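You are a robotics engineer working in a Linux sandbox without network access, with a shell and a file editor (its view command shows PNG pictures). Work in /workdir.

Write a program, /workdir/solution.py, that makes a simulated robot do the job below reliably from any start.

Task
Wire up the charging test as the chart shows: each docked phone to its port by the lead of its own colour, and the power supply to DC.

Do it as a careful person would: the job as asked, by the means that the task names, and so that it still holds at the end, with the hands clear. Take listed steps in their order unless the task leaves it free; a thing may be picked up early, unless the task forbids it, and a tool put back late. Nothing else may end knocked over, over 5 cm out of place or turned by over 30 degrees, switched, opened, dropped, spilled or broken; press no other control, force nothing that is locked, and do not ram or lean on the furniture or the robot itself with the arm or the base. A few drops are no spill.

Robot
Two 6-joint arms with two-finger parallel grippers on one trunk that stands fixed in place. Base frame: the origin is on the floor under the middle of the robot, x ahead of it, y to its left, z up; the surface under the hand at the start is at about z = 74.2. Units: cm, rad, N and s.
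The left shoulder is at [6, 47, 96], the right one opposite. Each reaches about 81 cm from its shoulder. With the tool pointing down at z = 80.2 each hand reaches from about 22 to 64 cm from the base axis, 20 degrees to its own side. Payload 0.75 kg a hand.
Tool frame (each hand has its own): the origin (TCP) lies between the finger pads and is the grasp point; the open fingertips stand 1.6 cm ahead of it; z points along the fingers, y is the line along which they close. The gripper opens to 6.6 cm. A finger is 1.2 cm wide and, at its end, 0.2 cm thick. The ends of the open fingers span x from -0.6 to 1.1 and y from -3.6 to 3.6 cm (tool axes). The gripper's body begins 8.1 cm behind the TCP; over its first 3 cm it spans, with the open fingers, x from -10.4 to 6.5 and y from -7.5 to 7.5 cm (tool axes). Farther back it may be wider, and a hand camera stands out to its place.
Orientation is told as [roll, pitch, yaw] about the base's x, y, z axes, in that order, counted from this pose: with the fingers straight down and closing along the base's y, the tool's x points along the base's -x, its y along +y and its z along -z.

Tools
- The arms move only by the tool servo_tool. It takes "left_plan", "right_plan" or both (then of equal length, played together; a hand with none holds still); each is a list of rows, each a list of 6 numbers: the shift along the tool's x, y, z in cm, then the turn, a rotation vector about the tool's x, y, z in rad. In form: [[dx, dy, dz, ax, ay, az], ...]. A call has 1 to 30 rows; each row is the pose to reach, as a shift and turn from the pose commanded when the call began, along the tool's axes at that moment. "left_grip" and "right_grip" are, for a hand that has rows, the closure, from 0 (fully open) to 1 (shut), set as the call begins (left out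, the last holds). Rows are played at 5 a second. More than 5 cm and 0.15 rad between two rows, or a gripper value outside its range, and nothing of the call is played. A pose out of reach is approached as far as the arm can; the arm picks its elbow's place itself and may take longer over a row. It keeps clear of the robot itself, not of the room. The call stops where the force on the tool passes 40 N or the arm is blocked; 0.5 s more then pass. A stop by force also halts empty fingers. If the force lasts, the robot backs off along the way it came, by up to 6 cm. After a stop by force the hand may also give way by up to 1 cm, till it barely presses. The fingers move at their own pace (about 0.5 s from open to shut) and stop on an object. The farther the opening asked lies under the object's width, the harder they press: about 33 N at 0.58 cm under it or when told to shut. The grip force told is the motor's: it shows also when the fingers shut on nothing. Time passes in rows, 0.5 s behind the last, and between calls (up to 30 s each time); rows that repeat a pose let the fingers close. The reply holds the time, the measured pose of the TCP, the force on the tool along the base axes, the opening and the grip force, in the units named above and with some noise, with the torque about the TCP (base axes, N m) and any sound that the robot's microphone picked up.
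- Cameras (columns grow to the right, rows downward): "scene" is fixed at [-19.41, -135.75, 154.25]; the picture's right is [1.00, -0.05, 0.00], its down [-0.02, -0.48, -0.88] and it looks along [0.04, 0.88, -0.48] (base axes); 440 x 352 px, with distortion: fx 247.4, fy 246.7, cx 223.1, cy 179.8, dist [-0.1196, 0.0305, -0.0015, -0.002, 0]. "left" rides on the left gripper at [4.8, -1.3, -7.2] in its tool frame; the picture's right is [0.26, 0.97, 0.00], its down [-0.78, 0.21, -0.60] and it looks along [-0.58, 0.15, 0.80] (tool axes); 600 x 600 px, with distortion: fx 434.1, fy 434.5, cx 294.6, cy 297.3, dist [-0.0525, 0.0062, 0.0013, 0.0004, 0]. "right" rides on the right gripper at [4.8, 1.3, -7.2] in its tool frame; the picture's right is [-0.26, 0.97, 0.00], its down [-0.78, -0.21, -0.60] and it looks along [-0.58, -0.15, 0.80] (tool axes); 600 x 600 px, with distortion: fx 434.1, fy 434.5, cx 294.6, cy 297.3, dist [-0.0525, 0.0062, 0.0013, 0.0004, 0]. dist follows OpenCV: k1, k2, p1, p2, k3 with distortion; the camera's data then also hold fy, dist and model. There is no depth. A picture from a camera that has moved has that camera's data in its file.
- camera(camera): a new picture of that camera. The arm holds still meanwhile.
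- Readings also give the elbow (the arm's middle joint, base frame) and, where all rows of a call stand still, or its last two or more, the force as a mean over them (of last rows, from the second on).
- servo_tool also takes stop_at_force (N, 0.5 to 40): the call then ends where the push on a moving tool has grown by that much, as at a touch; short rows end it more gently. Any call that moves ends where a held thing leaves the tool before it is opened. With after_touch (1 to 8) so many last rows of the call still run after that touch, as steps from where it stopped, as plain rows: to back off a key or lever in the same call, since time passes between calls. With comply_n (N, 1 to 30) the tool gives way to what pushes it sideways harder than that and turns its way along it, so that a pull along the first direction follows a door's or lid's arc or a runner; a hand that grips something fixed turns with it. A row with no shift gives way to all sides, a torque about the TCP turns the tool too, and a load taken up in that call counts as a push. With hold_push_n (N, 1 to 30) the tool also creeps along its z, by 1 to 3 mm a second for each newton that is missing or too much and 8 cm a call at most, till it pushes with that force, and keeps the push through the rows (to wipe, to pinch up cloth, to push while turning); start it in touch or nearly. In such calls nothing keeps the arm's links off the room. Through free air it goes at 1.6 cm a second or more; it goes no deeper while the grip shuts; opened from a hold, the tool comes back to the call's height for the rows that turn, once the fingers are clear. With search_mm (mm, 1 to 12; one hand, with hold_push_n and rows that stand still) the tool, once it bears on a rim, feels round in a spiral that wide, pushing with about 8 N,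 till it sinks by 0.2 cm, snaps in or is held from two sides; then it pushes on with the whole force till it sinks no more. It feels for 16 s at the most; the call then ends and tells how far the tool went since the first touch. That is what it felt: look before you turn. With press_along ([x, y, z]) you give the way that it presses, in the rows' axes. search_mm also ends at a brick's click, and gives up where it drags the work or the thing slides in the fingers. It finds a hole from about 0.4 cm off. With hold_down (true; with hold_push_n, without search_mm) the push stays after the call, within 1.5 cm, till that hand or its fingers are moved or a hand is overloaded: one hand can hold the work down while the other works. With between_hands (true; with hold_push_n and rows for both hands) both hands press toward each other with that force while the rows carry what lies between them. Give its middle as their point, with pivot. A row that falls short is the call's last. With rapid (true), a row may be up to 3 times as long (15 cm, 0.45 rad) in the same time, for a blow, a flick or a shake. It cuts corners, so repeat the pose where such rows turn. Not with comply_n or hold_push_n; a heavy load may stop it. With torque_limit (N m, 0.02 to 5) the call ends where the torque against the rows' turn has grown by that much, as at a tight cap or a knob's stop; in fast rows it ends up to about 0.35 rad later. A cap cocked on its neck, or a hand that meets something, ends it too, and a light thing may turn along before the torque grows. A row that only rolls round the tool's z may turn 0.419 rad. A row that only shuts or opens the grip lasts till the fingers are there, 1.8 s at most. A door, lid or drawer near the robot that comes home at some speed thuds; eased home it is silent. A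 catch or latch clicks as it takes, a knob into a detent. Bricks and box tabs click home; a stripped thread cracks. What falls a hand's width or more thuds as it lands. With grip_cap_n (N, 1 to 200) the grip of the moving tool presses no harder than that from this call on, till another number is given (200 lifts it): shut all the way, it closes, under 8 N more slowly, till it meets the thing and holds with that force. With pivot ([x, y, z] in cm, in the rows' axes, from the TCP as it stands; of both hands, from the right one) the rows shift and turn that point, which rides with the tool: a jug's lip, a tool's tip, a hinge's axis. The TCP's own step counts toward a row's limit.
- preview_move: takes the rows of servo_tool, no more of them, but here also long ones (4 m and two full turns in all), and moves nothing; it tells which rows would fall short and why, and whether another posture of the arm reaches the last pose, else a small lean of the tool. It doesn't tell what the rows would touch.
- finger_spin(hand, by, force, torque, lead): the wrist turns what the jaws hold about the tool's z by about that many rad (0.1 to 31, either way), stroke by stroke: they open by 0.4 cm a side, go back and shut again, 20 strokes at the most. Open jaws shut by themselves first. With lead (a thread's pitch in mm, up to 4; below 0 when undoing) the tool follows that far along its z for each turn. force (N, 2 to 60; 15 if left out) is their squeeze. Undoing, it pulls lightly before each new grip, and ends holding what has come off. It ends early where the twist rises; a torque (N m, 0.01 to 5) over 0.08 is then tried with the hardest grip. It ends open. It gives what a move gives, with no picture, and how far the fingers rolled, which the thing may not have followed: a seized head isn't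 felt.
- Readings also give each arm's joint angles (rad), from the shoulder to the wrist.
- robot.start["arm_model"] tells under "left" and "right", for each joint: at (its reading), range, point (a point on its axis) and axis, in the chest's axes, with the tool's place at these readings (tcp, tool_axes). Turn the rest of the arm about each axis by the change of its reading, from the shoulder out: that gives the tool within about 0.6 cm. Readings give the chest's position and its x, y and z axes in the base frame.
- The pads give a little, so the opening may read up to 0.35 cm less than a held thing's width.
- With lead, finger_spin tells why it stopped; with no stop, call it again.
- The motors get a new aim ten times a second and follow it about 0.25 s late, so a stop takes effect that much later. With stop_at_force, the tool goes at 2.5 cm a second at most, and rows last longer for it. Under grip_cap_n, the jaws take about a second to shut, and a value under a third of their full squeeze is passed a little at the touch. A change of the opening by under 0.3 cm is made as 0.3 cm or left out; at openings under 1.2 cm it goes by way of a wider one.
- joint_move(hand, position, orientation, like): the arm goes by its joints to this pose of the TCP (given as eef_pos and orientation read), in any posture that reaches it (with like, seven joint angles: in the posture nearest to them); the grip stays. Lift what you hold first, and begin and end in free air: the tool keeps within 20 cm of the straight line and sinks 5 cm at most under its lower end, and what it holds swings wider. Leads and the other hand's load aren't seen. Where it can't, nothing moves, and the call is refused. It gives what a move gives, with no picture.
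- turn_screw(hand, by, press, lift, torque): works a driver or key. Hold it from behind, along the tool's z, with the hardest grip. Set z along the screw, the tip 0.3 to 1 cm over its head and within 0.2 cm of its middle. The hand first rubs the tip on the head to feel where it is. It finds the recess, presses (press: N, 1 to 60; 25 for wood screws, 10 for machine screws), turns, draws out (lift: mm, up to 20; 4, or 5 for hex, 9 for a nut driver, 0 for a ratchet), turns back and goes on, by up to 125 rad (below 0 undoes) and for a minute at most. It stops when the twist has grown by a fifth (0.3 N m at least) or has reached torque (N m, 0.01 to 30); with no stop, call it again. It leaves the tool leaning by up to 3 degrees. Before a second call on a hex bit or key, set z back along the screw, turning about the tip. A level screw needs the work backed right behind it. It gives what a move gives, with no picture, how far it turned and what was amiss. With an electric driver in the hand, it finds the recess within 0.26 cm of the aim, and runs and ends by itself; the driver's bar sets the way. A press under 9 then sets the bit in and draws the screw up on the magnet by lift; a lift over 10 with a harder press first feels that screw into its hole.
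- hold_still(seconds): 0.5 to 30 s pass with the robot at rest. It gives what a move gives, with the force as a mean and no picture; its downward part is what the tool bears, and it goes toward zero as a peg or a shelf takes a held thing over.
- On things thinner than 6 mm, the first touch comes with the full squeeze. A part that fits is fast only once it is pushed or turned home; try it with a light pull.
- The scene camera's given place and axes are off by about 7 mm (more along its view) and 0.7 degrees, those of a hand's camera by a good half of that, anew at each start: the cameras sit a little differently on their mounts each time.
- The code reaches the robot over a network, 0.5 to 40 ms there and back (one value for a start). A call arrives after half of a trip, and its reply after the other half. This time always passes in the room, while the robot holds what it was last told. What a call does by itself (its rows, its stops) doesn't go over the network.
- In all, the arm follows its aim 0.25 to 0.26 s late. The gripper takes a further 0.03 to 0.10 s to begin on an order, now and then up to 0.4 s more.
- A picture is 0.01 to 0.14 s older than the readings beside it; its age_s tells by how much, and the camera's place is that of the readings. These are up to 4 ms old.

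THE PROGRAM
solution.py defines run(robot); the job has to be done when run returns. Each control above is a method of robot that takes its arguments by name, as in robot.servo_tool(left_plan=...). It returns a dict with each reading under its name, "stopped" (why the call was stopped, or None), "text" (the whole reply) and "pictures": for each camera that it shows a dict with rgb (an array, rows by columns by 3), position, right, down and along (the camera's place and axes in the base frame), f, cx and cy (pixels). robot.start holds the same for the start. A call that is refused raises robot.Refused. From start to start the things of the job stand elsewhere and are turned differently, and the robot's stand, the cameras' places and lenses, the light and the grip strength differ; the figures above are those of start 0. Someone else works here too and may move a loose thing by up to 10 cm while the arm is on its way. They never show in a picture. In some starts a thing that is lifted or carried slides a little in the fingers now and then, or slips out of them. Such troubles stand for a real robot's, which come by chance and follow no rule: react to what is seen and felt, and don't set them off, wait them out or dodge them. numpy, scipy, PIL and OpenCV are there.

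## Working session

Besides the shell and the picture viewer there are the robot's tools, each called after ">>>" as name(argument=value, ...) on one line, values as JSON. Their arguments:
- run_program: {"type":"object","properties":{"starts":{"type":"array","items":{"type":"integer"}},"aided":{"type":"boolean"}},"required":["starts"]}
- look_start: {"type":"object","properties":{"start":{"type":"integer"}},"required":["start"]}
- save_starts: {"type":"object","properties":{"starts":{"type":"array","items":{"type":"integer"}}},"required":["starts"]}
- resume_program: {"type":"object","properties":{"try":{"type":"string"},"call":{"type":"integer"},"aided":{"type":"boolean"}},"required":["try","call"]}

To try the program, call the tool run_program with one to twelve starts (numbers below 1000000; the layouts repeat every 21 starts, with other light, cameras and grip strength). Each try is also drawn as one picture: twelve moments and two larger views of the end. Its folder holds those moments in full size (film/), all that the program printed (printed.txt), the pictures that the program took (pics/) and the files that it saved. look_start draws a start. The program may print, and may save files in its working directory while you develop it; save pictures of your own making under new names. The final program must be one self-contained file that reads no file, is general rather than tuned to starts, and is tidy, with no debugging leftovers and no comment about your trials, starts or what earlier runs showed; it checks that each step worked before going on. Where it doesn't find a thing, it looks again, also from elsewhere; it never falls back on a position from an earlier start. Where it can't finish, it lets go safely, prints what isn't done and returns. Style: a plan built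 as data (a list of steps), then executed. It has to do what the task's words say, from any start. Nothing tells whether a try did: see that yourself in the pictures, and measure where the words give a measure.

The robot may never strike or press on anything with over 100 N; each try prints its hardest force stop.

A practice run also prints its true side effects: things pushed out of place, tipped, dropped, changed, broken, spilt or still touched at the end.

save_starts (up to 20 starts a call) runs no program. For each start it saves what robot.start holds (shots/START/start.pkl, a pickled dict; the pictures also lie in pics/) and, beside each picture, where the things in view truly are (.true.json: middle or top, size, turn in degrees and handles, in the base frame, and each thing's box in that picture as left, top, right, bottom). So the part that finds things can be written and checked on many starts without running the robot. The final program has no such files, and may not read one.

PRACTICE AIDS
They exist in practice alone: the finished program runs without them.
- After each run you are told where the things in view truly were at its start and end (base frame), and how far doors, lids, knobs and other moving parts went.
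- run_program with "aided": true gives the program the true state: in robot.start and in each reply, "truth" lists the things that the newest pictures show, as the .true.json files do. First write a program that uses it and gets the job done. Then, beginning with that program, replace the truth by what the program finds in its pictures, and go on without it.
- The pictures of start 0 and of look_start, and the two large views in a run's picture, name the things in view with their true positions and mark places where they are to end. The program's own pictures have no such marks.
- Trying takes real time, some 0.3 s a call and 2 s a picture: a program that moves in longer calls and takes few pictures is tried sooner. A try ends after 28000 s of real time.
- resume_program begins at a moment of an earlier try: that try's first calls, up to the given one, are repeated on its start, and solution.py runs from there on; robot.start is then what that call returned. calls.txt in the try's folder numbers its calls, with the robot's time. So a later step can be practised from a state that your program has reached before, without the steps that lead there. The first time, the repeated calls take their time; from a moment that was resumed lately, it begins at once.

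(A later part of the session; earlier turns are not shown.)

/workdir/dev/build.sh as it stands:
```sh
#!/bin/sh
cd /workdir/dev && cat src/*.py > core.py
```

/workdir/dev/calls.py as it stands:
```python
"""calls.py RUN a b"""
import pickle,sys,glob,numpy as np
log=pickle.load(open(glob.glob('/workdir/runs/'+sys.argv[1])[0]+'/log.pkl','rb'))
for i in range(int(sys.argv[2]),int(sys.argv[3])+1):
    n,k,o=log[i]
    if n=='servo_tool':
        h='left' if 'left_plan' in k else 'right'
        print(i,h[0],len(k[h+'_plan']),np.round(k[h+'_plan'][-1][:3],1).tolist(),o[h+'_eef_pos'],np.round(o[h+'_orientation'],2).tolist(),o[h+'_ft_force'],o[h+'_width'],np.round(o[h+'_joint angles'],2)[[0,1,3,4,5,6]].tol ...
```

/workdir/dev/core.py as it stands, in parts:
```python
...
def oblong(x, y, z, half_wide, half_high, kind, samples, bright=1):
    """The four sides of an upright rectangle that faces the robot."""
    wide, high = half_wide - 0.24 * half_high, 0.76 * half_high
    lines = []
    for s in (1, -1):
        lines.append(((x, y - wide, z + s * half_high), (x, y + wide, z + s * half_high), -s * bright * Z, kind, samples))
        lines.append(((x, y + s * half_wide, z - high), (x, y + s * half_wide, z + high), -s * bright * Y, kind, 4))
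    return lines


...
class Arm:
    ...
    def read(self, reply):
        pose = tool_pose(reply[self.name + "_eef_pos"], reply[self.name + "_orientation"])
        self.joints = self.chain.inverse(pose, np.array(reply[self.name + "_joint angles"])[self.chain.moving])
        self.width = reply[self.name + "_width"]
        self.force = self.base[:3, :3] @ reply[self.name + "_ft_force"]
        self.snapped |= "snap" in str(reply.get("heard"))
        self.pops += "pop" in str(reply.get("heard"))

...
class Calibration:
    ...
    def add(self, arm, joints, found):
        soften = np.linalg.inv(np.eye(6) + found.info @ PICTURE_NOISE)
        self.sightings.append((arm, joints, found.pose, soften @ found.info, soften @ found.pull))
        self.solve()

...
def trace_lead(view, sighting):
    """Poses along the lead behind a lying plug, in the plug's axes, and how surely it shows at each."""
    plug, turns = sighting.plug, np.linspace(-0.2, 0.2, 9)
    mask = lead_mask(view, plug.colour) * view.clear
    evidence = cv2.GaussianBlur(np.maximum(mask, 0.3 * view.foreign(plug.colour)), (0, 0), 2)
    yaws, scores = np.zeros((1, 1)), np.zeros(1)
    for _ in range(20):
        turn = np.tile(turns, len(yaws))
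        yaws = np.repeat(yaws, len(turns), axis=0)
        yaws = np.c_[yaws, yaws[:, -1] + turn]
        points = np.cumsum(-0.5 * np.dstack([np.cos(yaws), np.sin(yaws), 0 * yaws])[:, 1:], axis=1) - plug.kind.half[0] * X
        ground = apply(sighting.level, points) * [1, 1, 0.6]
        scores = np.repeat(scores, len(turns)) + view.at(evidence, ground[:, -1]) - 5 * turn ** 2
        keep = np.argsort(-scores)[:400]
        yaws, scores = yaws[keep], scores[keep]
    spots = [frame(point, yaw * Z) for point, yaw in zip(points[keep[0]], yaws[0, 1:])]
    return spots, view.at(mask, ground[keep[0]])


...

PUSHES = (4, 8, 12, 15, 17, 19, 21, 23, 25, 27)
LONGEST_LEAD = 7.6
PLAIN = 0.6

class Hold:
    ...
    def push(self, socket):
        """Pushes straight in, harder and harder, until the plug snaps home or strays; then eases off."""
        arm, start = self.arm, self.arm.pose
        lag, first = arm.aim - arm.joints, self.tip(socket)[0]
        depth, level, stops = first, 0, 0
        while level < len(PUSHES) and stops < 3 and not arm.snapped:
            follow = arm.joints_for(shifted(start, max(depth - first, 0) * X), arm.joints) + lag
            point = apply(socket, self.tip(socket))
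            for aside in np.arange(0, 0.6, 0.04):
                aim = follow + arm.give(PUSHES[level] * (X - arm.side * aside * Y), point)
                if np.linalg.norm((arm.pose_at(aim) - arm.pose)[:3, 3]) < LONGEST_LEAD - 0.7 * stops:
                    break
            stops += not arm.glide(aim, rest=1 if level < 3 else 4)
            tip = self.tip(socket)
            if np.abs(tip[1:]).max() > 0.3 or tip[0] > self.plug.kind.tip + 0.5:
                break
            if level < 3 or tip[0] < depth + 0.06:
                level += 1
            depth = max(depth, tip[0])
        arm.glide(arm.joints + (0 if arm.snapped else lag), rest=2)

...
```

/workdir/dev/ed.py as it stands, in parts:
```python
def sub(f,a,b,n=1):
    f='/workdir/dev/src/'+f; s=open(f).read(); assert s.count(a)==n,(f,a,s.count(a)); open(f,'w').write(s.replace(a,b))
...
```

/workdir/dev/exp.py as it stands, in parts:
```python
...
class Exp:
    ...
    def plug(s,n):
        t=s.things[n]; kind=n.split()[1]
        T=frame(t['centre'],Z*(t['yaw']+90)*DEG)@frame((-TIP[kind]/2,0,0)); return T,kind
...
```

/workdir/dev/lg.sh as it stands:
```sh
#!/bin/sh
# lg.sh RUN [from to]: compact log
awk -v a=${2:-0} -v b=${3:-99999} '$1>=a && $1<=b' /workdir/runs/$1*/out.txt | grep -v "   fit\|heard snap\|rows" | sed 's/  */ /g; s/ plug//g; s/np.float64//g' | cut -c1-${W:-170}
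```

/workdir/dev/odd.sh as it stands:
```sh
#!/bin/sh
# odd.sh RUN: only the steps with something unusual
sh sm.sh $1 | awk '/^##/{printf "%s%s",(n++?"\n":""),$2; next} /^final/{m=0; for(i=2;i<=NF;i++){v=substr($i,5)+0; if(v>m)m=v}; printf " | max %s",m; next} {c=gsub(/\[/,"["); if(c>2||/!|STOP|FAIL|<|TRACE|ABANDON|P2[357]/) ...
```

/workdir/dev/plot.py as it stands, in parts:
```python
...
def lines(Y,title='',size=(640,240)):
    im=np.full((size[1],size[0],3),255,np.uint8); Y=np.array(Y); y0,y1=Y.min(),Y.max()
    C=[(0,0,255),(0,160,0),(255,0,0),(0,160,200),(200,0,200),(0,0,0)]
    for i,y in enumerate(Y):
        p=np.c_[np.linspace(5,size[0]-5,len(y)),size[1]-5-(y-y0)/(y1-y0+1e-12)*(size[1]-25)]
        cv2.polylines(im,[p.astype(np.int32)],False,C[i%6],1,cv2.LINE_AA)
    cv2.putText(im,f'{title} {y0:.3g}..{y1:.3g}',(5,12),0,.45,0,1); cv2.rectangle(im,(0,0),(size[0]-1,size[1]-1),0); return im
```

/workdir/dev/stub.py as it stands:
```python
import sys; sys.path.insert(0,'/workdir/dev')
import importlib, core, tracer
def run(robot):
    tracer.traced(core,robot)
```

```bash
cd /workdir/dev && cp stub.py ../solution.py; sh odd.sh 033 | grep -v "^   .*ABANDON" | cut -c1-330; sh lg.sh 033_start36 546 580 | grep -v "seen [rgb]"; python3 calls.py 033_start36 555 566
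```

```text
033_start22
   73 red.wide: !!75:INJECT shift [-0.9 -1.2  0. ] [l30 -9,-4,-59] P15
   185 gre.wide: [l30 -15,14,0] P25-6 ?gre.w0.28@227
   229 yel.slim: !!231:INJECT shift [-3.1  1.2  0. ] [l30 -12,19,11] !!242:the fingers did not close on it !!244:INJECT shift [-1.3  2.9  0. ] [l30 s0.9 -10,21,11] !!250:it is not where it was seen [l10 cord-2 -9,18,11]>-13,14,-1 [l30 -10,14,-5]>-12,-16,-67 [r22 -12,-14,-80] P15 | max 0.23
033_start35
   196 yel.slim: [l0 cord-5 drag9 -6,21,-5]>-19,26,1 [l3 -14,27,7]>-9,-7,-58 [l36 -9,-7,-65] P15
033_start36
   18 bla.roun: !!20:INJECT shift [-0.1  1.6  0. ] [r30 -19,-23,-29]>-17,-35,-51
   50 blu.wide: !!52:INJECT shift [6.  0.5 0. ] [r22 -2,-19,12] !!58:it is not where it was seen [r22 s0.9 -8,-20,13]>-14,5,73 [r41 -14,5,78] P15
   201 yel.slim: [l30 -6,21,8]>-15,-8,-75 !!216:INJECT drop at [-15.  -8.   2.] [r22 g -15,-8,-87] P15
   259 red.slim: !!262:INJECT shift [1.7 1.8 0. ] [l30 -5,6,35] !!266:it is not where it was seen [l30 s0.2 -7,4,35] P15
   339 red.wide: [l30 drag4 -8,-4,-42] <pop@354> P15
   379 gre.wide: [l3 -12,25,-32]>-18,-4,-75 [r17 -18,-4,-84]>-14,-15,-75 [r30 -14,-15,-88] P15
   611 bla.roun: [r30 -12,-27,-107] pFAIL pFAIL P23+1
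033_start38
 548 !! yellow slim into the yellow phone: the fingers did not close on it
 550 seen yellow slim -9.1 -11.2 -84 (0.92)
 550 pick right tilt 12 spot [0.6 0. ] gap 0.7 drag 0.0 [ -9.07 -11.16 0.47 -0.61 1.31 -84.35]
 560 gripped 1.2 [ 0.16 -0.11 0. 0.62 2.12 -0.68]
 562 STOP stopped in row 4 (right hand): the held thing left the tool; the commanded pose is now the measured 
 562 ABANDON 0.0
 564 !! yellow slim into the yellow phone: the right arm was stopped on its way
 566 seen yellow slim -7.2 -11.6 -70 (0.95)
 566 pick right tilt 17 spot [0.2 0. ] gap 0.7 drag 0.0 [ -7.15 -11.63 0.44 0.4 -0.34 -69.75]
 577 gripped 1.2 [ 0.16 -0.14 -0.02 0.48 2.02 -0.6 ]
555 r 6 [-0.1, -0.9, 0.6] [46.44, -9.57, 76.34] [0.26, -0.2, -1.37] [5.8, 6.2, 0.6] 2.66   
556 r 1 [0.4, 0.3, 0.0] [46.31, -9.17, 76.68] [0.26, -0.2, -1.36] [-3.3, -4.1, 0.9] 2.7   
557 r 1 [0.1, 0.1, 0.4] [46.44, -9.0, 76.65] [0.26, -0.2, -1.36] [-3.4, -5.0, 1.5] 2.7   
558 r 1 [-0.0, -0.0, 0.4] [46.43, -9.02, 76.36] [0.26, -0.2, -1.36] [-4.3, -4.0, 4.1] 2.72   
559 r 4 [0.0, 0.0, 0.0] [46.53, -8.97, 76.3] [0.26, -0.2, -1.36] [-4.3, -4.6, 2.2] 1.2   
560 r 5 [-1.0, 1.2, -4.6] [46.2, -9.38, 79.42] [0.24, -0.22, -1.36] [0.0, 0.0, -2.3] 1.2   
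562 r 17 [-3.4, 2.1, -0.0] [46.84, -9.55, 81.05] [0.2, -0.2, -1.05] [-0.8, -0.7, -0.8] 0.0   stopped in row 4 (ri
563 r 4 [0.0, 0.0, 0.0] [46.82, -9.62, 81.15] [0.19, -0.21, -1.05] [-1.1, -2.8, 0.4] 0.8   
564 r 8 [-0.9, 0.7, -8.1] [45.45, -9.69, 87.79] [0.17, -0.22, -1.05] [-0.4, 0.2, -1.9] 0.8   
565 r 13 [-0.7, -1.6, 0.4] [44.67, -10.73, 88.87] [0.01, -0.0, 0.16] [-4.6, -4.9, -1.2] 6.59   
```

```bash
cd /workdir/dev; cat ../solution.py; sh build.sh; awk 'length>120{print FILENAME": "FNR": "length}' src/*.py; python3 -m pyflakes core.py 2>&1 | head; W=300 sh lg.sh 033_start36 611 690 | grep "approach\|push\|gripped\|pick"; W=300 sh lg.sh 033_start22 185 229 | grep "approach\|push\|gripped\|pick"; sh sm.sh 033 | grep "final\|##"
```

```text
import sys; sys.path.insert(0,'/workdir/dev')
import importlib, core, tracer
def run(robot):
    tracer.traced(core,robot)
src/3_shapes.py: 20: 122
src/6_plugs.py: 277: 123
python3.13: No module named pyflakes
 613 pick right tilt 30 spot [0.6 0. ] gap 0.7 drag 0.0 [ -11.61 -27.06 0.85 13.82 0.15 -106.89]
 621 gripped 1.01 [-0.09 0.12 0.05 11.79 1.92 -0.78]
 635 approach True [ 0.04 -0.06 -0.01] slack 4.4
 637 push False 4:0.36,-0.50,0.06 4:0.35,-0.48,0.06
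 651 approach True [ 0.08 -0.08 -0.01] slack 3.9
 653 push False 4:0.38,-0.31,0.12 4:0.37,-0.30,0.12
 667 approach True [ 0.04 0.04 -0.07] slack 3.2
 679 push True 4:0.35,-0.19,0.03 8:0.51,0.04,-0.04 12:0.68,0.04,-0.05 15:0.78,0.04,-0.08 15:0.79,0.04,-0.08 17:0.87,0.08,-0.08 17:0.88,0.07,-0.08 19:0.88,0.07,-0.08 21:0.89,0.07,-0.08 23+1:1.06,0.06,-0.10 23+1:1.19,0.05,-0.11 23+1:1.18,0.05,-0.07
 685 pick right tilt 22 spot [0.6 0. ] gap 0.7 drag 0.0 [ -16.88 -31.17 0.62 -5.23 0.01 -114.47]
 188 pick left tilt 30 spot [0.6 0. ] gap 0.7 drag 0.0 [-15.35 13.68 0.51 -0.46 -0.03 0.24]
 196 gripped 1.57 [ 0.1 0.11 0.06 -0.87 0.14 0.54]
 211 approach True [-0.04 -0.04 -0.09] slack 3.3
 223 push True 4:0.05,0.04,-0.08 8:0.15,0.06,-0.08 12:0.22,0.06,-0.10 15:0.29,0.05,-0.06 15:0.29,0.05,-0.07 17:0.29,0.05,-0.06 19-1:0.36,0.06,-0.07 19-1:0.36,0.06,-0.07 21-3:0.38,0.07,-0.07 23-4:0.39,0.07,-0.07 25-6:0.76,0.01,0.01 25-6:0.76,-0.02,-0.01
## 033_start22 481 calls
final reds0.06 redw0.13 bluw0.18 blus0.08 grew0.23 yels0.03 yelw0.10 gres0.05 blar0.11
## 033_start35 548 calls
final blus0.07 reds0.25 redw0.04 bluw0.04 yels0.04 yelw0.04 gres0.03 grew0.14 blar0.12
## 033_start36 766 calls
final bluw0.15 blus0.09 yels0.03 reds0.04 yelw0.12 redw0.06 grew0.24 gres0.03 blar0.02
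## 033_start38 716 calls
final blus0.25 yels0.04 yelw0.09 redw0.04 bluw0.09 grew0.15 gres0.06 reds0.04 blar0.05
```

```bash
cd /workdir/dev && sed -n 33,200p src/1_geometry.py; sed -n 95,230p src/2_pictures.py
```

```text
def unit(v):
    v = np.asarray(v, float)
    return v / (np.linalg.norm(v, axis=-1, keepdims=True) + 1e-12)


def wrap(angle):
    return (angle + np.pi) % (2 * np.pi) - np.pi


def frame(place=(0, 0, 0), turn=(0, 0, 0)):
    """The pose with this origin and this rotation matrix or vector."""
    turn = np.array(turn, float)
    pose = np.eye(4)
    pose[:3, :3] = turn if turn.ndim == 2 else cv2.Rodrigues(turn)[0]
    pose[:3, 3] = place
    return pose


def inv(pose):
    back = pose[:3, :3].T
    return frame(-back @ pose[:3, 3], back)


def apply(pose, points):
    return np.asarray(points, float) @ pose[:3, :3].T + pose[:3, 3]


def twist(pose):
    return np.r_[pose[:3, 3], Rotation.from_matrix(pose[:3, :3]).as_rotvec()]


def untwist(vector):
    return frame(vector[:3], vector[3:])


def adjoint(pose):
    """Takes a small twist from the pose's own axes to its parent's."""
    turn, out = pose[:3, :3], np.zeros((6, 6))
    out[:3, :3] = out[3:, 3:] = turn
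    out[:3, 3:] = np.cross(pose[:3, 3], turn.T).T
    return out


def spread(pose, sigmas):
    """Covariance, in the parent's axes, of errors given in the pose's own."""
    carry = adjoint(pose) * np.asarray(sigmas, float)
    return carry @ carry.T


def shifted(pose, by):
    return frame(by) @ pose


def heading(pose):
    return np.arctan2(pose[1, 0], pose[0, 0])


def tool_pose(place, angles):
    """The tool at this place and [roll, pitch, yaw]."""
    return frame(place, Rotation.from_euler("xyz", angles).as_matrix() @ FINGERS_DOWN)


def tool_angles(pose):
    return Rotation.from_matrix(pose[:3, :3] @ FINGERS_DOWN).as_euler("xyz")


def grid(*axes):
    return np.stack(np.meshgrid(*axes, indexing="ij"), -1).reshape(-1, len(axes)).astype(float)


        first, second = (sample(image, pixels) for image in self.slopes(blur, key))
        nx, ny, kinds = normals[:, :1], normals[:, 1:], kinds[:, None]
        step = first[..., 0] * nx + first[..., 1] * ny
        skew = 0.7 * np.abs(first[..., 1] * nx - first[..., 0] * ny)
        ridge = -(second[..., 0] * nx * nx + 2 * second[..., 1] * nx * ny + second[..., 2] * ny * ny)
        return np.select([kinds == STEP, kinds == EITHER, kinds == RIDGE],
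                         [step - skew, np.abs(step) - skew, ridge], -ridge)

    def peaks(self, pixels, normals, kinds, reach, key):
        """Offsets along each normal at which an edge lies, and how sure each is."""
        steps = np.arange(-reach - 1, reach + 2)
        line = pixels[:, None] + steps[:, None] * normals[:, None]
        along = normals[:, None, ::-1] * [-1.5, 1.5]
        strength = sum(self.response(line + k * along, normals, kinds, 1.0, key) for k in (-1, 0, 1)) / 3
        before, at, after = strength[:, :-2], strength[:, 1:-1], strength[:, 2:]
        top = (at > before) & (at >= after) & (at > 0.008)
        fraction = 0.5 * (before - after) / np.minimum(before - 2 * at + after, -1e-9)
        return steps[1:-1] + np.where(top, fraction, 0), np.where(top, at ** 2 / (at ** 2 + 0.025 ** 2), 0)

    def motion(self, points, normals):
        """Pixels that each point moves along its normal for a twist in camera axes."""
        scaled = normals * self.focal / points[:, 2:]
        gain = np.c_[scaled, -(scaled * points[:, :2]).sum(1) / points[:, 2]]
        return np.c_[gain, np.cross(points, gain)]


def behind(boxes, eye, points):
    """Which points are hidden from the eye by one of the boxes."""
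    rays = points - eye
    rays = np.where(np.abs(rays) < 1e-9, 1e-9, rays)
    low, high = (boxes[:, None, 0] + 0.1 - eye) / rays, (boxes[:, None, 1] - 0.1 - eye) / rays
    enter, leave = np.minimum(low, high).max(2), np.maximum(low, high).min(2)
    return ((enter < leave) & (enter < 1) & (leave > 0)).any(0)


class Edges:
    """A shape known by straight edges: (from, to, bright side, kind, samples)."""

    key = "light"

    def __init__(self, lines, boxes=None, masked=True):
        rows = []
        for start, end, side, kind, count in lines:
            start, end = np.array(start, float), np.array(end, float)
            for part in (np.arange(count) + 0.5) / count:
                rows.append(np.r_[start + part * (end - start), unit(end - start), side, kind])
        rows = np.array(rows)
        self.points, self.along, self.sides, self.kinds = rows[:, :3], rows[:, 3:6], rows[:, 6:9], rows[:, 9]
        self.boxes, self.masked = boxes, masked

    def outline(self, view, pose):
        """Points, image normals and kinds of the edges that the view should show."""
        points, turn = apply(pose, self.points), pose[:3, :3].T
        pixels = view.pixels(points)
        along = view.pixels(points + 0.01 * self.along @ turn) - pixels
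        side = view.pixels(points + 0.01 * self.sides @ turn) - pixels
        normals = unit(along)[:, ::-1] * [-1, 1]
        normals *= np.where((normals * side).sum(1) < 0, -1, 1)[:, None]
        seen = (points[:, 2] > 2) & ((pixels > 4) & (pixels < view.size - 5)).all(1)
        seen &= np.linalg.norm(along, axis=1) * points[:, 2] > 0.002 * view.focal[0]
        if self.masked:
            seen &= sample(view.clear, pixels) > 0.5
        if self.boxes is not None:
            seen &= ~behind(self.boxes, inv(pose)[:3, 3], self.points)
        return points[seen], normals[seen], self.kinds[seen]


@dataclass
class Fit:
    """A shape's pose in camera axes, and what the picture alone says about it."""
    pose: np.ndarray
    info: np.ndarray
    pull: np.ndarray
    support: float
    count: float


def fit(view, shape, guess, cov, start=None, widths=(4, 2.5, 1.5, 1, 1)):
    """Draws a shape onto the edges in the view, from a guess with this covariance."""
    pose = guess if start is None else start
    prior = np.linalg.inv(cov)
    for width in widths:
        points, normals, kinds = shape.outline(view, pose)
        if len(points) < 6:
            return Fit(guess, np.zeros((6, 6)), np.zeros(6), 0.0, 0.0)
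        gain = view.motion(points, normals)
        offsets, sure = view.peaks(view.pixels(points), normals, kinds, int(2.5 * width + 1), shape.key)
        step, strayed = np.zeros(6), twist(pose @ inv(guess))
        for _ in range(4):
            match = sure * np.exp(-0.5 * ((offsets - (gain @ step)[:, None]) / width) ** 2)
            total = match.sum(1)
            errors = (match * offsets).sum(1) / (total + 1e-9)
            weights = total / (total + 0.3)
            weighted = gain.T * weights / width ** 2
            info = weighted @ gain
            step = np.linalg.solve(info + prior, weighted @ errors - prior @ strayed)
        pose = untwist(step) @ pose
    return Fit(pose, info, weighted @ (errors - gain @ step), weights.mean(), weights.sum())


def search(view, points, score, guess, cov, trials):
    """The pose near the guess at which score(pixels of the points, for each trial) is highest."""
    rng = np.random.default_rng(0)
    prior, root = np.linalg.inv(cov), np.linalg.cholesky(cov)
    points = apply(guess, points)
    tried = rng.standard_normal((trials, 6)) @ root.T * 1.3
    for scale in (0.4, 0.25, 0.15, 0.08, 0.04, 0):
        turns = Rotation.from_rotvec(tried[:, 3:]).as_matrix()
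        pixels = view.pixels(np.float32(points @ turns.transpose(0, 2, 1) + tried[:, None, :3]))
        best = tried[np.argsort(0.5 * ((tried @ prior) * tried).sum(1) - score(pixels))[:30]]
        around = np.repeat(best, trials // 90, axis=0)
        steps = scale * rng.uniform(0.2, 1.2, (len(around), 1)) * rng.standard_normal(around.shape)
        tried = np.vstack([best, around + steps @ root.T])
    return untwist(best[0]) @ guess


def search_edges(view, shape, guess, cov):
    points, normals, kinds = shape.outline(view, guess)
    if len(points) < 6:
        return guess

    def score(pixels):
        strength = view.response(pixels.transpose(1, 0, 2), normals, kinds, 2.5, shape.key)
        return 60 * (np.maximum(strength, 0) ** 2 / (strength ** 2 + 0.05 ** 2)).mean(0)

    return search(view, apply(inv(guess), points), score, guess, cov, trials=1500)
```

```bash
cd /workdir/dev && python3 - <<'E'
from ed import *
sub('3_shapes.py',"""        lines.append(((x, y - wide, z + s * half_high), (x, y + wide, z + s * half_high), -s * bright * Z, kind, samples))
        lines.append(((x, y + s * half_wide, z - high), (x, y + s * half_wide, z + high), -s * bright * Y, kind, 4))
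""","""        level, side = z + s * half_high, y + s * half_wide
        lines.append(((x, y - wide, level), (x, y + wide, level), -s * bright * Z, kind, samples))
        lines.append(((x, side, z - high), (x, side, z + high), -s * bright * Y, kind, 4))
""")
sub('6_plugs.py',"""        points = np.cumsum(-0.5 * np.dstack([np.cos(yaws), np.sin(yaws), 0 * yaws])[:, 1:], axis=1) - plug.kind.half[0] * X
""","""        strides = -0.5 * np.dstack([np.cos(yaws), np.sin(yaws), 0 * yaws])[:, 1:]
        points = np.cumsum(strides, axis=1) - plug.kind.half[0] * X
""")
J='9_job.py'
sub(J,"PUSHES = (4, 8, 12, 15, 17, 19, 21, 23, 25, 27)\nLONGEST_LEAD = 7.6\nPLAIN = 0.6",
"PUSHES = (4, 8, 12, 15, 17, 19, 21, 23, 25, 27, 30)\nMOST_LAG = 7.6  # an arm that trails its aim by more counts as blocked\nPLAIN = 0.6  # the share of a held plug's outline that shows when nothing hides it")
sub(J,"< LONGEST_LEAD - 0.7","< MOST_LAG - 0.7")
E
sh build.sh; python3 - <<'E'
import ast,re,collections
s=open('/workdir/dev/core.py').read(); t=ast.parse(s); n=collections.Counter(re.findall(r'\w+',s))
names=set()
for x in ast.walk(t):
    if isinstance(x,(ast.FunctionDef,ast.ClassDef)): names.add(x.name)
    if isinstance(x,ast.Name) and isinstance(x.ctx,ast.Store): names.add(x.id)
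    if isinstance(x,ast.Attribute) and isinstance(x.ctx,ast.Store): names.add(x.attr)
    if isinstance(x,ast.alias): names.add(x.asname or x.name)
print([k for k in names if n[k]==1])
for f in ast.walk(t):
    if isinstance(f,ast.FunctionDef):
        st={x.id for x in ast.walk(f) if isinstance(x,ast.Name) and isinstance(x.ctx,ast.Store)}|{a.arg for a in f.args.args}
        ld={x.id for x in ast.walk(f) if isinstance(x,ast.Name) and isinstance(x.ctx,ast.Load)}
        u=st-ld-{'_','self'}
        if u: print(f.name,u)
print(len(s.split('\n')), re.findall(r'open\(|pickle|\.load|imread|truth',s))
E
grep -h "push True" ../runs/03[0-3]*/out.txt | awk '{print $NF}' | sed 's/[-+:].*//' | sort -n | uniq -c
```

```text
[]
1996 []
     14 12
    193 15
     55 17
     29 19
     14 21
      7 23
      2 25
```

>>> run_program(starts=[40,41,44,55,56,57,58,59,60,49,54,43])

```text
start 40: the program ran to its end; ended at 592 s after 455 calls; force stops 0; side effects: none; picture: runs/034_start40/film.png
truly, at the start (base frame, cm): red lead middle [38.4, -12.2, 74.4]; red slim plug middle [50.0, -9.5, 74.6], turned -99.0 degrees; red wide plug middle [48.6, -18.4, 74.6], turned -101.0 degrees; green lead middle [38.4, 18.6, 74.4]; green wide plug middle [47.8, 11.1, 74.6], turned -106.0 degrees; yellow lead middle [32.0, -2.8, 74.1]; yellow slim plug middle [43.9, -2.2, 74.6], turned -110.0 degrees; yellow wide plug middle [40.9, -10.7, 74.7], turned -107.0 degrees; blue lead middle [29.9, -21.7, 74.0]; blue slim plug middle [39.5, -14.7, 74.6], turned -75.0 degrees; blue wide plug middle [41.7, -23.5, 74.6], turned -76.0 degrees; black lead middle [38.1, -38.7, 74.4]; black round plug middle [49.6, -35.2, 74.7], turned -95.0 degrees; black round plug middle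 [48.7, -44.2, 74.7], turned -95.0 degrees; docked phone middle [62.3, -37.9, 77.6], turned -96.0 degrees; docked phone middle [63.3, -28.9, 77.6], turned -96.0 degrees
truly, at the end (base frame, cm): red lead middle [48.1, 0.1, 75.5]; red slim plug middle [59.4, 9.6, 77.6], turned -89.0 degrees; red wide plug middle [57.3, -10.1, 77.4], turned -97.0 degrees; green lead middle [47.1, -6.7, 75.9]; green slim plug middle [58.5, 0.7, 77.6], turned -96.0 degrees; yellow lead middle [48.1, -15.8, 77.1]; yellow wide plug middle [57.7, -6.7, 77.4], turned -95.0 degrees; blue lead middle [49.3, -22.9, 76.3]; blue slim plug middle [54.3, -36.9, 77.6], turned -100.0 degrees; black lead middle [45.6, -32.9, 75.9]; black round plug middle [53.2, -46.9, 77.4], turned -96.0 degrees; short parts rest middle [53.4, 36.6, 74.8], turned -96.0 degrees; docked phone middle [62.3, -37.9, 77.6], turned -96.0 degrees; docked phone middle [63.3, -29.0, 77.6], turned -96.0 degrees; stripped phone frame middle [61.4, 58.3, 76.6], turned -96.0 degrees; freshly glued phone middle [46.0, -74.8, 76.1], turned -96.0 degrees

start 41: the program ran to its end; ended at 622 s after 482 calls; force stops 0; side effects: none; picture: runs/034_start41/film.png
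truly, at the start (base frame, cm): red lead middle [33.3, 4.0, 74.4]; red slim plug middle [45.2, 3.6, 74.6], turned -114.0 degrees; red wide plug middle [41.6, -4.7, 74.6], turned -114.0 degrees; green lead middle [30.0, 16.9, 74.3]; green slim plug middle [39.3, 24.3, 74.6], turned -73.0 degrees; green wide plug middle [41.9, 15.7, 74.6], turned -75.0 degrees; yellow lead middle [35.9, 16.5, 74.4]; yellow slim plug middle [45.7, 23.2, 74.6], turned -78.0 degrees; yellow wide plug middle [47.6, 14.4, 74.6], turned -78.0 degrees; blue lead middle [33.4, -16.2, 74.4]; blue slim plug middle [43.9, -11.6, 74.6], turned -84.0 degrees; blue wide plug middle [44.9, -20.5, 74.6], turned -84.0 degrees; black lead middle [26.6, -27.8, 74.3]; black round plug middle [37.2, -22.2, 74.7], turned -84.0 degrees; black round plug middle [38.1, -31.2, 74.7], turned -84.0 degrees; docked phone middle [61.0, 14.1, 77.6], turned -94.0 degrees
truly, at the end (base frame, cm): red lead middle [43.0, 12.4, 75.7]; red slim plug middle [53.5, 23.6, 77.6], turned -94.0 degrees; red wide plug middle [52.2, 3.6, 77.4], turned -93.0 degrees; green lead middle [41.9, 6.8, 75.7]; green slim plug middle [52.9, 14.6, 77.6], turned -94.0 degrees; green wide plug middle [51.7, -3.3, 77.4], turned -97.0 degrees; yellow lead middle [42.8, -1.2, 76.5]; yellow wide plug middle [52.4, 7.1, 77.4], turned 89.0 degrees; blue lead middle [44.5, -12.1, 76.2]; blue wide plug middle [52.0, 0.1, 77.4], turned -92.0 degrees; black lead middle [41.7, -19.4, 75.7]; black round plug middle [49.8, -33.3, 77.4], turned -94.0 degrees; short parts rest middle [46.2, 50.1, 74.8], turned -94.0 degrees; freshly glued phone middle [43.9, -61.5, 76.1], turned -94.0 degrees; lilac back glass middle [53.9, -62.1, 75.7], turned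 -94.0 degrees; ribbed wooden rest middle [53.9, -62.1, 74.9], turned -94.0 degrees

start 44: the program ran to its end; ended at 578 s after 451 calls; force stops 0; side effects: none; picture: runs/034_start44/film.png
truly, at the start (base frame, cm): red lead middle [37.0, 9.4, 74.5]; red slim plug middle [48.8, 10.7, 74.6], turned -106.0 degrees; red wide plug middle [46.5, 2.0, 74.6], turned -106.0 degrees; green lead middle [26.2, 27.8, 74.1]; green slim plug middle [31.5, 38.5, 74.6], turned -49.0 degrees; green wide plug middle [37.5, 31.7, 74.6], turned -49.0 degrees; yellow lead middle [32.7, 17.5, 74.5]; yellow slim plug middle [40.5, 26.6, 74.6], turned -63.0 degrees; yellow wide plug middle [44.5, 18.6, 74.7], turned -61.0 degrees; blue lead middle [34.2, 1.3, 74.5]; blue slim plug middle [45.2, 5.9, 74.6], turned -89.0 degrees; blue wide plug middle [45.4, -3.0, 74.6], turned -90.0 degrees; black lead middle [39.2, -19.3, 74.4]; black round plug middle [50.6, -15.4, 74.7], turned -93.0 degrees; black round plug middle [50.1, -24.4, 74.7], turned -93.0 degrees; docked phone middle [59.8, 24.8, 77.6], turned -82.0 degrees
truly, at the end (base frame, cm): red lead middle [44.5, 18.9, 76.9]; red wide plug middle [53.5, 12.8, 77.4], turned -81.0 degrees; green lead middle [47.4, 10.6, 77.1]; green slim plug middle [51.8, 23.6, 77.6], turned -80.0 degrees; green wide plug middle [54.5, 5.9, 77.4], turned -82.0 degrees; yellow lead middle [45.8, 3.8, 76.1]; yellow slim plug middle [56.0, -5.0, 77.6], turned 96.0 degrees; yellow wide plug middle [52.9, 16.2, 77.4], turned -82.0 degrees; blue lead middle [49.4, -2.1, 76.3]; blue wide plug middle [54.0, 9.3, 77.4], turned -80.0 degrees; black lead middle [47.8, -11.8, 76.1]; black round plug middle [54.9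, 2.3, 77.4], turned -81.0 degrees; short parts rest middle [37.7, 56.9, 74.8], turned -82.0 degrees; docked phone middle [58.5, 33.7, 77.6], turned -81.0 degrees; freshly glued phone middle [59.1, -52.6, 76.1], turned -82.0 degrees; docked phone middle [59.8, 24.8, 77.6], turned -82.0 degrees

start 55: the program ran to its end; ended at 538 s after 441 calls; force stops 0; side effects: none; picture: runs/034_start55/film.png
truly, at the start (base frame, cm): red lead middle [35.9, 4.4, 74.4]; red slim plug middle [47.4, 7.6, 74.6], turned -96.0 degrees; red wide plug middle [46.4, -1.4, 74.6], turned -96.0 degrees; green lead middle [29.1, 21.6, 74.0]; green slim plug middle [39.8, 26.8, 74.6], turned -86.0 degrees; green wide plug middle [40.4, 17.8, 74.6], turned -86.0 degrees; yellow lead middle [25.1, 5.7, 73.8]; yellow slim plug middle [36.8, 3.9, 74.6], turned -122.0 degrees; yellow wide plug middle [32.2, -3.9, 74.6], turned -121.0 degrees; blue lead middle [33.1, -12.8, 74.4]; blue slim plug middle [44.4, -16.3, 74.6], turned -129.0 degrees; blue wide plug middle [38.8, -23.3, 74.6], turned -129.0 degrees; black lead middle [27.3, -38.8, 74.4]; black round plug middle [36.5, -31.0, 74.7], turned -72.0 degrees; black round plug middle [39.3, -39.6, 74.7], turned -72.0 degrees; docked phone middle [55.6, -22.4, 77.6], turned -100.0 degrees
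truly, at the end (base frame, cm): red lead middle [42.7, 8.2, 75.6]; red slim plug middle [54.5, 16.4, 77.6], turned -99.0 degrees; red wide plug middle [51.0, -3.2, 77.4], turned -102.0 degrees; green lead middle [41.6, 2.4, 75.7]; green slim plug middle [52.9, 7.6, 77.6], turned -101.0 degrees; green wide plug middle [49.7, -10.1, 77.4], turned -103.0 degrees; yellow lead middle [42.3, -6.2, 76.6]; yellow wide plug middle [51.6, 0.2, 77.4], turned -100.0 degrees; blue lead middle [41.5, -17.1, 76.0]; blue wide plug middle [50.3, -6.8, 77.4], turned -97.0 degrees; black lead middle [37.8, -24.9, 75.8]; black round plug middle [44.3, -39.7, 77.4], turned -100.0 degrees; short parts rest middle [50.4, 43.6, 74.8], turned -100.0 degrees; phone battery middle [53.3, 40.4, 75.7], turned -100.0 degrees; docked phone middle [54.0, -31.3, 77.6], turned -100.0 degrees; freshly glued phone middle [35.2, -67.0, 76.1], turned -100.0 degrees

start 56: the program ran to its end; ended at 897 s after 655 calls; force stops 0; side effects: none; picture: runs/034_start56/film.png
truly, at the start (base frame, cm): red lead middle [35.2, 14.9, 74.5]; red slim plug middle [48.3, 18.9, 74.6], turned -92.0 degrees; red wide plug middle [43.9, 9.1, 74.6], turned -90.0 degrees; green lead middle [35.2, 42.3, 74.4]; green slim plug middle [46.2, 46.9, 74.6], turned -89.0 degrees; green wide plug middle [46.4, 37.9, 74.6], turned -89.0 degrees; yellow lead middle [34.5, 30.3, 74.4]; yellow slim plug middle [45.6, 34.4, 74.6], turned -92.0 degrees; yellow wide plug middle [45.4, 25.4, 74.6], turned -92.0 degrees; blue lead middle [33.2, 4.3, 74.4]; blue slim plug middle [42.3, 12.0, 74.6], turned -75.0 degrees; blue wide plug middle [45.1, 3.5, 74.6], turned -72.0 degrees; black lead middle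 [33.2, -20.1, 74.4]; black round plug middle [41.1, -11.1, 74.7], turned -63.0 degrees; black round plug middle [45.2, -19.2, 74.7], turned -63.0 degrees; docked phone middle [60.1, 0.1, 77.6], turned -86.0 degrees
truly, at the end (base frame, cm): red lead middle [41.1, 22.2, 75.8]; red wide plug middle [50.9, 17.5, 77.4], turned -82.0 degrees; green lead middle [43.3, 16.9, 76.2]; green slim plug middle [50.2, 28.5, 77.6], turned -87.0 degrees; green wide plug middle [51.4, 10.6, 77.4], turned -88.0 degrees; yellow lead middle [41.7, 11.1, 75.7]; yellow slim plug middle [52.1, -0.4, 77.6], turned -87.0 degrees; yellow wide plug middle [50.7, 21.0, 77.3], turned 95.0 degrees; blue lead middle [47.0, 5.8, 76.7]; blue wide plug middle [51.2, 14.0, 77.4], turned -85.0 degrees; black lead middle [43.5, -6.7, 75.7]; black round plug middle [51.6, 7.1, 77.4], turned -86.0 degrees; freshly glued phone middle [51.0, -48.1, 76.1], turned -86.0 degrees; short parts rest middle [39.0, 62.9, 74.8], turned -86.0 degrees; docked phone middle [57.7, 38.0, 77.6], turned -86.0 degrees; end stop middle [51.2, -58.6, 75.0], turned -86.0 degrees
156 blue wide plug into port 3: the left arm was stopped on its way
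444 red slim plug into the red phone: it has slid too far in the fingers
447 red slim plug into the red phone: no hand can get at it
463 red slim plug into the red phone: no hand can get at it
479 red slim plug into the red phone: no hand can get at it
603 red slim plug into the red phone: no hand can get at it
621 red slim plug into the red phone: no hand can get at it
639 red slim plug into the red phone: no hand can get at it
655 Not done: red slim plug into the red phone

start 57: the program ran to its end; ended at 753 s after 546 calls; force stops 0; side effects: none; picture: runs/034_start57/film.png
truly, at the start (base frame, cm): red lead middle [33.9, 7.2, 74.6]; red slim plug middle [45.7, 8.0, 74.6], turned -110.0 degrees; red wide plug middle [42.9, -0.6, 74.6], turned -109.0 degrees; green lead middle [29.0, 34.8, 74.4]; green slim plug middle [40.9, 34.9, 74.6], turned -111.0 degrees; green wide plug middle [37.6, 26.5, 74.6], turned -111.0 degrees; yellow lead middle [34.9, 15.5, 74.4]; yellow slim plug middle [43.9, 23.3, 74.6], turned -71.0 degrees; yellow wide plug middle [46.9, 14.8, 74.6], turned -71.0 degrees; blue lead middle [37.2, -16.0, 74.5]; blue slim plug middle [46.2, -8.7, 74.6], turned -67.0 degrees; blue wide plug middle [49.7, -17.0, 74.6], turned -67.0 degrees; black lead middle [30.5, -16.4, 74.1]; black round plug middle [42.5, -15.6, 74.7], turned -108.0 degrees; black round plug middle [39.6, -24.2, 74.7], turned -108.0 degrees; docked phone middle [57.9, 19.6, 77.6], turned -79.0 degrees
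truly, at the end (base frame, cm): red lead middle [41.1, 13.1, 75.5]; red wide plug middle [52.0, 7.3, 77.4], turned -79.0 degrees; green lead middle [41.3, 7.2, 75.8]; green slim plug middle [49.9, 18.0, 77.6], turned -79.0 degrees; green wide plug middle [53.3, 0.4, 77.4], turned -81.0 degrees; yellow lead middle [45.0, 0.9, 76.1]; yellow slim plug middle [55.4, -10.4, 77.6], turned -80.0 degrees; yellow wide plug middle [51.4, 10.7, 77.4], turned 101.0 degrees; blue lead middle [50.9, -9.5, 76.3]; blue wide plug middle [52.7, 3.8, 77.4], turned -77.0 degrees; black lead middle [51.2, -16.0, 76.5]; black round plug middle [53.9, -3.1, 77.4], turned -78.0 degrees; black round plug middle [58.9, -29.1, 77.3], turned -79.0 degrees; short parts rest middle [34.5, 50.7, 74.8], turned -79.0 degrees; docked phone middle [56.2, 28.4, 77.6], turned -79.0 degrees; stripped phone frame middle [35.7, 73.9, 76.6], turned -79.0 degrees

start 58: the program ran to its end; ended at 849 s after 638 calls; force stops 0; side effects: none; picture: runs/034_start58/film.png
truly, at the start (base frame, cm): red lead middle [34.6, -12.9, 74.4]; red slim plug middle [42.7, -4.3, 74.6], turned -66.0 degrees; red wide plug middle [46.6, -12.4, 74.6], turned -65.0 degrees; green lead middle [25.9, 25.1, 74.3]; green slim plug middle [37.7, 24.5, 74.6], turned -115.0 degrees; green wide plug middle [34.0, 16.3, 74.6], turned -115.0 degrees; yellow lead middle [32.6, 21.5, 74.8]; yellow slim plug middle [44.2, 24.4, 74.6], turned -99.0 degrees; yellow wide plug middle [42.9, 15.5, 74.6], turned -99.0 degrees; blue lead middle [35.7, -14.4, 74.5]; blue slim plug middle [45.8, -8.0, 74.6], turned -79.0 degrees; blue wide plug middle [47.4, -16.8, 74.6], turned -79.0 degrees; black lead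 middle [26.7, -22.2, 74.2]; black round plug middle [36.8, -15.3, 74.8], turned -75.0 degrees; black round plug middle [38.2, -24.2, 74.7], turned -78.0 degrees; docked phone middle [58.8, -12.4, 77.6], turned -87.0 degrees
truly, at the end (base frame, cm): red lead middle [42.6, 17.9, 76.6]; red slim plug middle [48.6, 25.0, 77.6], turned -86.0 degrees; red wide plug middle [49.7, 5.1, 77.4], turned -89.0 degrees; green lead middle [43.7, 6.5, 77.1]; green slim plug middle [49.0, 16.0, 77.6], turned -84.0 degrees; green wide plug middle [50.1, -1.9, 77.4], turned -90.0 degrees; yellow lead middle [43.1, -2.5, 77.3]; yellow slim plug middle [50.7, -12.8, 77.6], turned 90.0 degrees; yellow wide plug middle [49.5, 8.5, 77.4], turned 95.0 degrees; blue lead middle [44.1, -10.5, 76.6]; blue wide plug middle [49.9, 1.5, 77.4], turned -84.0 degrees; black lead middle [42.2, -18.7, 75.6]; black round plug middle [50.3, -5.5, 77.4], turned -85.0 degrees; black round plug middle [51.8, -31.9, 77.4], turned -85.0 degrees; speaker cover middle [33.8, 45.8, 75.6], turned -87.0 degrees; vibration motor middle [33.6, 50.2, 75.7], turned 3.0 degrees

start 59: the program ran to its end; ended at 578 s after 436 calls; force stops 0; side effects: none; picture: runs/034_start59/film.png
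truly, at the start (base frame, cm): red lead middle [30.2, -5.5, 74.4]; red slim plug middle [39.9, 1.3, 74.6], turned -77.0 degrees; red wide plug middle [42.0, -7.4, 74.6], turned -77.0 degrees; green lead middle [30.4, 22.3, 74.4]; green slim plug middle [38.5, 31.0, 74.6], turned -65.0 degrees; green wide plug middle [42.4, 22.9, 74.6], turned -65.0 degrees; yellow lead middle [34.5, 1.6, 74.4]; yellow slim plug middle [45.7, 5.8, 74.6], turned -92.0 degrees; yellow wide plug middle [45.5, -3.2, 74.6], turned -92.0 degrees; blue lead middle [24.8, -10.7, 74.1]; blue slim plug middle [35.8, -5.9, 74.6], turned -89.0 degrees; blue wide plug middle [36.0, -14.9, 74.6], turned -89.0 degrees; black lead middle [30.2, -28.7, 74.4]; black round plug middle [42.2, -27.8, 74.7], turned -107.0 degrees; black round plug middle [39.5, -36.4, 74.7], turned -107.0 degrees; docked phone middle [59.6, -16.2, 77.6], turned -85.0 degrees
truly, at the end (base frame, cm): red lead middle [38.8, 9.8, 75.6]; red slim plug middle [48.0, 20.9, 77.6], turned -84.0 degrees; red wide plug middle [49.9, 1.0, 77.4], turned -86.0 degrees; green lead middle [39.2, 2.5, 75.8]; green slim plug middle [48.9, 11.9, 77.6], turned -84.0 degrees; green wide plug middle [50.6, -6.0, 77.4], turned -86.0 degrees; yellow lead middle [40.7, -5.5, 76.0]; yellow wide plug middle [49.6, 4.4, 77.4], turned 96.0 degrees; blue lead middle [44.8, -12.7, 76.7]; blue slim plug middle [52.4, -25.9, 77.6], turned -85.0 degrees; blue wide plug middle [50.3, -2.6, 77.4], turned -84.0 degrees; black lead middle [43.2, -23.4, 75.6]; black round plug middle [53.4, -35.9, 77.3], turned -84.0 degrees; short parts rest middle [36.5, 45.9, 74.8], turned -85.0 degrees; stripped phone frame middle [39.9, 68.8, 76.6], turned -85.0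 degrees; freshly glued phone middle [52.1, -64.7, 76.1], turned -85.0 degrees

start 60: the program ran to its end; ended at 561 s after 452 calls; force stops 0; side effects: none; picture: runs/034_start60/film.png
truly, at the start (base frame, cm): red lead middle [36.1, 16.7, 74.4]; red slim plug middle [47.6, 20.9, 74.6], turned -92.0 degrees; red wide plug middle [46.7, 11.8, 74.6], turned -86.0 degrees; green lead middle [38.7, 31.0, 74.4]; green slim plug middle [47.9, 38.5, 74.6], turned -73.0 degrees; green wide plug middle [50.6, 29.9, 74.6], turned -73.0 degrees; yellow lead middle [33.3, 17.5, 74.5]; yellow slim plug middle [43.5, 24.2, 74.6], turned -79.0 degrees; yellow wide plug middle [44.7, 15.4, 74.6], turned -80.0 degrees; blue lead middle [31.2, -0.6, 74.3]; blue slim plug middle [41.9, 4.8, 74.6], turned -86.0 degrees; blue wide plug middle [42.6, -4.2, 74.6], turned -86.0 degrees; black lead middle [35.2, -24.3, 74.4]; black round plug middle [46.1, -19.3, 74.7], turned -88.0 degrees; docked phone middle [62.8, -6.6, 77.6], turned -87.0 degrees; docked phone middle [63.4, -15.5, 77.6], turned -87.0 degrees
truly, at the end (base frame, cm): red lead middle [42.9, 20.1, 75.6]; red wide plug middle [53.7, 11.0, 77.4], turned -88.0 degrees; green lead middle [43.1, 13.2, 75.9]; green slim plug middle [53.0, 22.0, 77.6], turned -87.0 degrees; green wide plug middle [54.2, 4.0, 77.4], turned -87.0 degrees; yellow lead middle [46.6, 4.6, 76.3]; yellow slim plug middle [54.8, -7.0, 77.6], turned -89.0 degrees; yellow wide plug middle [53.4, 14.3, 77.4], turned -84.0 degrees; blue lead middle [46.3, -5.8, 76.7]; blue wide plug middle [54.0, 7.4, 77.4], turned -86.0 degrees; black lead middle [46.2, -12.8, 75.6]; black round plug middle [54.3, 0.4, 77.4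], turned -86.0 degrees; phone battery middle [45.6, 53.9, 75.7], turned -87.0 degrees; short parts rest middle [41.9, 56.3, 74.8], turned -87.0 degrees; freshly glued phone middle [53.6, -54.7, 76.1], turned -87.0 degrees; docked phone middle [60.5, 31.4, 77.6], turned -87.0 degrees

start 49: the program ran to its end; ended at 624 s after 503 calls; force stops 0; side effects: none; picture: runs/034_start49/film.png
truly, at the start (base frame, cm): red lead middle [28.5, 8.8, 74.5]; red slim plug middle [37.0, 18.0, 74.6], turned -63.0 degrees; red wide plug middle [40.4, 8.4, 74.6], turned -70.0 degrees; green slim plug middle [34.7, 35.2, 74.6], turned -81.0 degrees; green wide plug middle [36.2, 26.4, 74.6], turned -81.0 degrees; yellow lead middle [30.8, 24.7, 74.4]; yellow slim plug middle [40.0, 32.3, 74.6], turned -73.0 degrees; yellow wide plug middle [42.8, 23.7, 74.6], turned -73.0 degrees; blue lead middle [33.3, 10.0, 74.5]; blue slim plug middle [44.8, 12.6, 74.6], turned -100.0 degrees; blue wide plug middle [43.4, 3.6, 74.6], turned -98.0 degrees; black lead middle [33.0, -5.1, 74.4]; black round plug middle [45.0, -4.5, 74.7], turned -109.0 degrees; black round plug middle [42.1, -13.0, 74.7], turned -109.0 degrees; docked phone middle [56.4, 33.6, 77.6], turned -90.0 degrees; docked phone middle [56.3, 24.6, 77.6], turned -90.0 degrees
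truly, at the end (base frame, cm): red lead middle [42.1, 18.7, 77.4]; red wide plug middle [48.2, 13.7, 77.4], turned -92.0 degrees; green lead middle [37.7, 16.6, 75.8]; green slim plug middle [48.3, 24.7, 77.6], turned -90.0 degrees; green wide plug middle [48.2, 6.7, 77.4], turned -94.0 degrees; yellow lead middle [38.6, 8.1, 76.5]; yellow slim plug middle [48.0, -4.3, 77.6], turned -92.0 degrees; yellow wide plug middle [48.2, 17.1, 77.4], turned 92.0 degrees; blue lead middle [38.6, -0.9, 75.9]; blue wide plug middle [48.2, 10.1, 77.3], turned 92.0 degrees; black lead middle [38.8, -9.9, 76.5]; black round plug middle [48.0, 3.1, 77.4], turned -89.0 degrees; freshly glued phone middle [43.8, -51.8, 76.1], turned -90.0 degrees; phone battery middle [42.9, 57.1, 75.7], turned -90.0 degrees; short parts rest middle [39.4, 59.7, 74.8], turned -90.0 degrees; end stop middle [43.2, -62.3, 75.0], turned -90.0 degrees

start 54: the program ran to its end; ended at 734 s after 572 calls; force stops 0; side effects: none; picture: runs/034_start54/film.png
truly, at the start (base frame, cm): red lead middle [38.9, -15.5, 74.4]; red slim plug middle [49.5, -10.0, 74.6], turned -84.0 degrees; red wide plug middle [50.4, -18.9, 74.6], turned -84.0 degrees; green lead middle [30.7, 6.5, 73.5]; green slim plug middle [39.9, 13.9, 74.6], turned -73.0 degrees; green wide plug middle [42.5, 5.3, 74.6], turned -73.0 degrees; yellow lead middle [38.0, 7.2, 74.4]; yellow slim plug middle [50.5, 5.6, 74.6], turned -127.0 degrees; yellow wide plug middle [45.2, -1.7, 74.6], turned -127.0 degrees; blue lead middle [35.9, -27.3, 74.4]; blue slim plug middle [46.8, -22.7, 74.6], turned -88.0 degrees; blue wide plug middle [47.1, -31.6, 74.6], turned -101.0 degrees; black lead middle [34.0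, -39.7, 74.4]; black round plug middle [45.6, -36.3, 74.7], turned -103.0 degrees; black round plug middle [44.3, -45.3, 74.7], turned -96.0 degrees; docked phone middle [61.1, -30.1, 77.6], turned -99.0 degrees
truly, at the end (base frame, cm): red lead middle [48.7, -3.6, 76.5]; red slim plug middle [59.4, 8.7, 77.6], turned -99.0 degrees; green lead middle [46.3, -6.9, 75.6]; green slim plug middle [58.0, -0.2, 77.6], turned -99.0 degrees; yellow lead middle [47.6, -15.8, 76.5]; blue lead middle [46.9, -25.5, 76.2]; blue slim plug middle [51.6, -37.6, 77.6], turned -102.0 degrees; black lead middle [43.5, -32.6, 75.7]; black round plug middle [50.1, -47.5, 77.4], turned -99.0 degrees; short parts rest middle [54.8, 35.8, 74.8], turned -99.0 degrees; docked phone middle [59.6, -39.0, 77.6], turned -100.0 degrees; phone battery middle [57.8, 32.7, 75.7], turned -99.0 degrees; docked phone middle [61.1, -30.1, 77.6], turned -100.0 degrees; freshly glued phone middle [41.4, -75.0, 76.1], turned -99.0 degrees; stripped phone frame middle [63.9, 57.1, 76.6], turned -99.0 degrees

start 43: the program ran to its end; ended at 566 s after 445 calls; force stops 0; side effects: none; picture: runs/034_start43/film.png
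truly, at the start (base frame, cm): red lead middle [34.9, 4.8, 74.6]; red slim plug middle [46.0, 9.0, 74.6], turned -92.0 degrees; red wide plug middle [45.9, 0.0, 74.7], turned -92.0 degrees; green lead middle [29.1, 25.4, 74.0]; green slim plug middle [40.5, 28.7, 74.6], turned -96.0 degrees; green wide plug middle [39.6, 19.7, 74.7], turned -96.0 degrees; yellow lead middle [37.1, 17.2, 74.4]; yellow slim plug middle [47.7, 22.6, 74.6], turned -85.0 degrees; yellow wide plug middle [48.5, 13.7, 74.6], turned -85.0 degrees; blue lead middle [35.1, -2.5, 74.4]; blue slim plug middle [46.6, -5.1, 74.6], turned -125.0 degrees; blue wide plug middle [41.5, -12.6, 74.6], turned -125.0 degrees; black lead middle [26.8, -19.1, 74.4]; black round plug middle [38.7, -20.8, 74.7], turned -120.0 degrees; black round plug middle [34.2, -28.6, 74.7], turned -120.0 degrees; docked phone middle [58.8, -11.5, 77.6], turned -97.0 degrees
truly, at the end (base frame, cm): red lead middle [44.2, 17.6, 75.9]; red wide plug middle [53.2, 7.4, 77.4], turned -97.0 degrees; green lead middle [43.0, 10.8, 75.8]; green slim plug middle [54.5, 18.4, 77.6], turned -97.0 degrees; green wide plug middle [52.3, 0.5, 77.4], turned -98.0 degrees; yellow lead middle [45.8, 3.3, 76.6]; yellow wide plug middle [53.5, 10.9, 77.4], turned -96.0 degrees; blue lead middle [44.3, -6.7, 76.1]; blue wide plug middle [52.7, 3.9, 77.4], turned -95.0 degrees; black lead middle [41.2, -14.8, 75.8]; black round plug middle [51.7, -3.0, 77.4], turned -97.0 degrees; freshly glued phone middle [40.7, -57.0, 76.1], turned -97.0 degrees; short parts rest middle [50.1, 54.2, 74.8], turned -97.0 degrees; lilac back glass middle [50.6, -58.3, 75.7], turned -97.0 degrees; ribbed wooden rest middle [50.6, -58.3, 74.9],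 turned -97.0 degrees; end stop middle [38.8, -67.4, 75.0], turned -97.0 degrees
```

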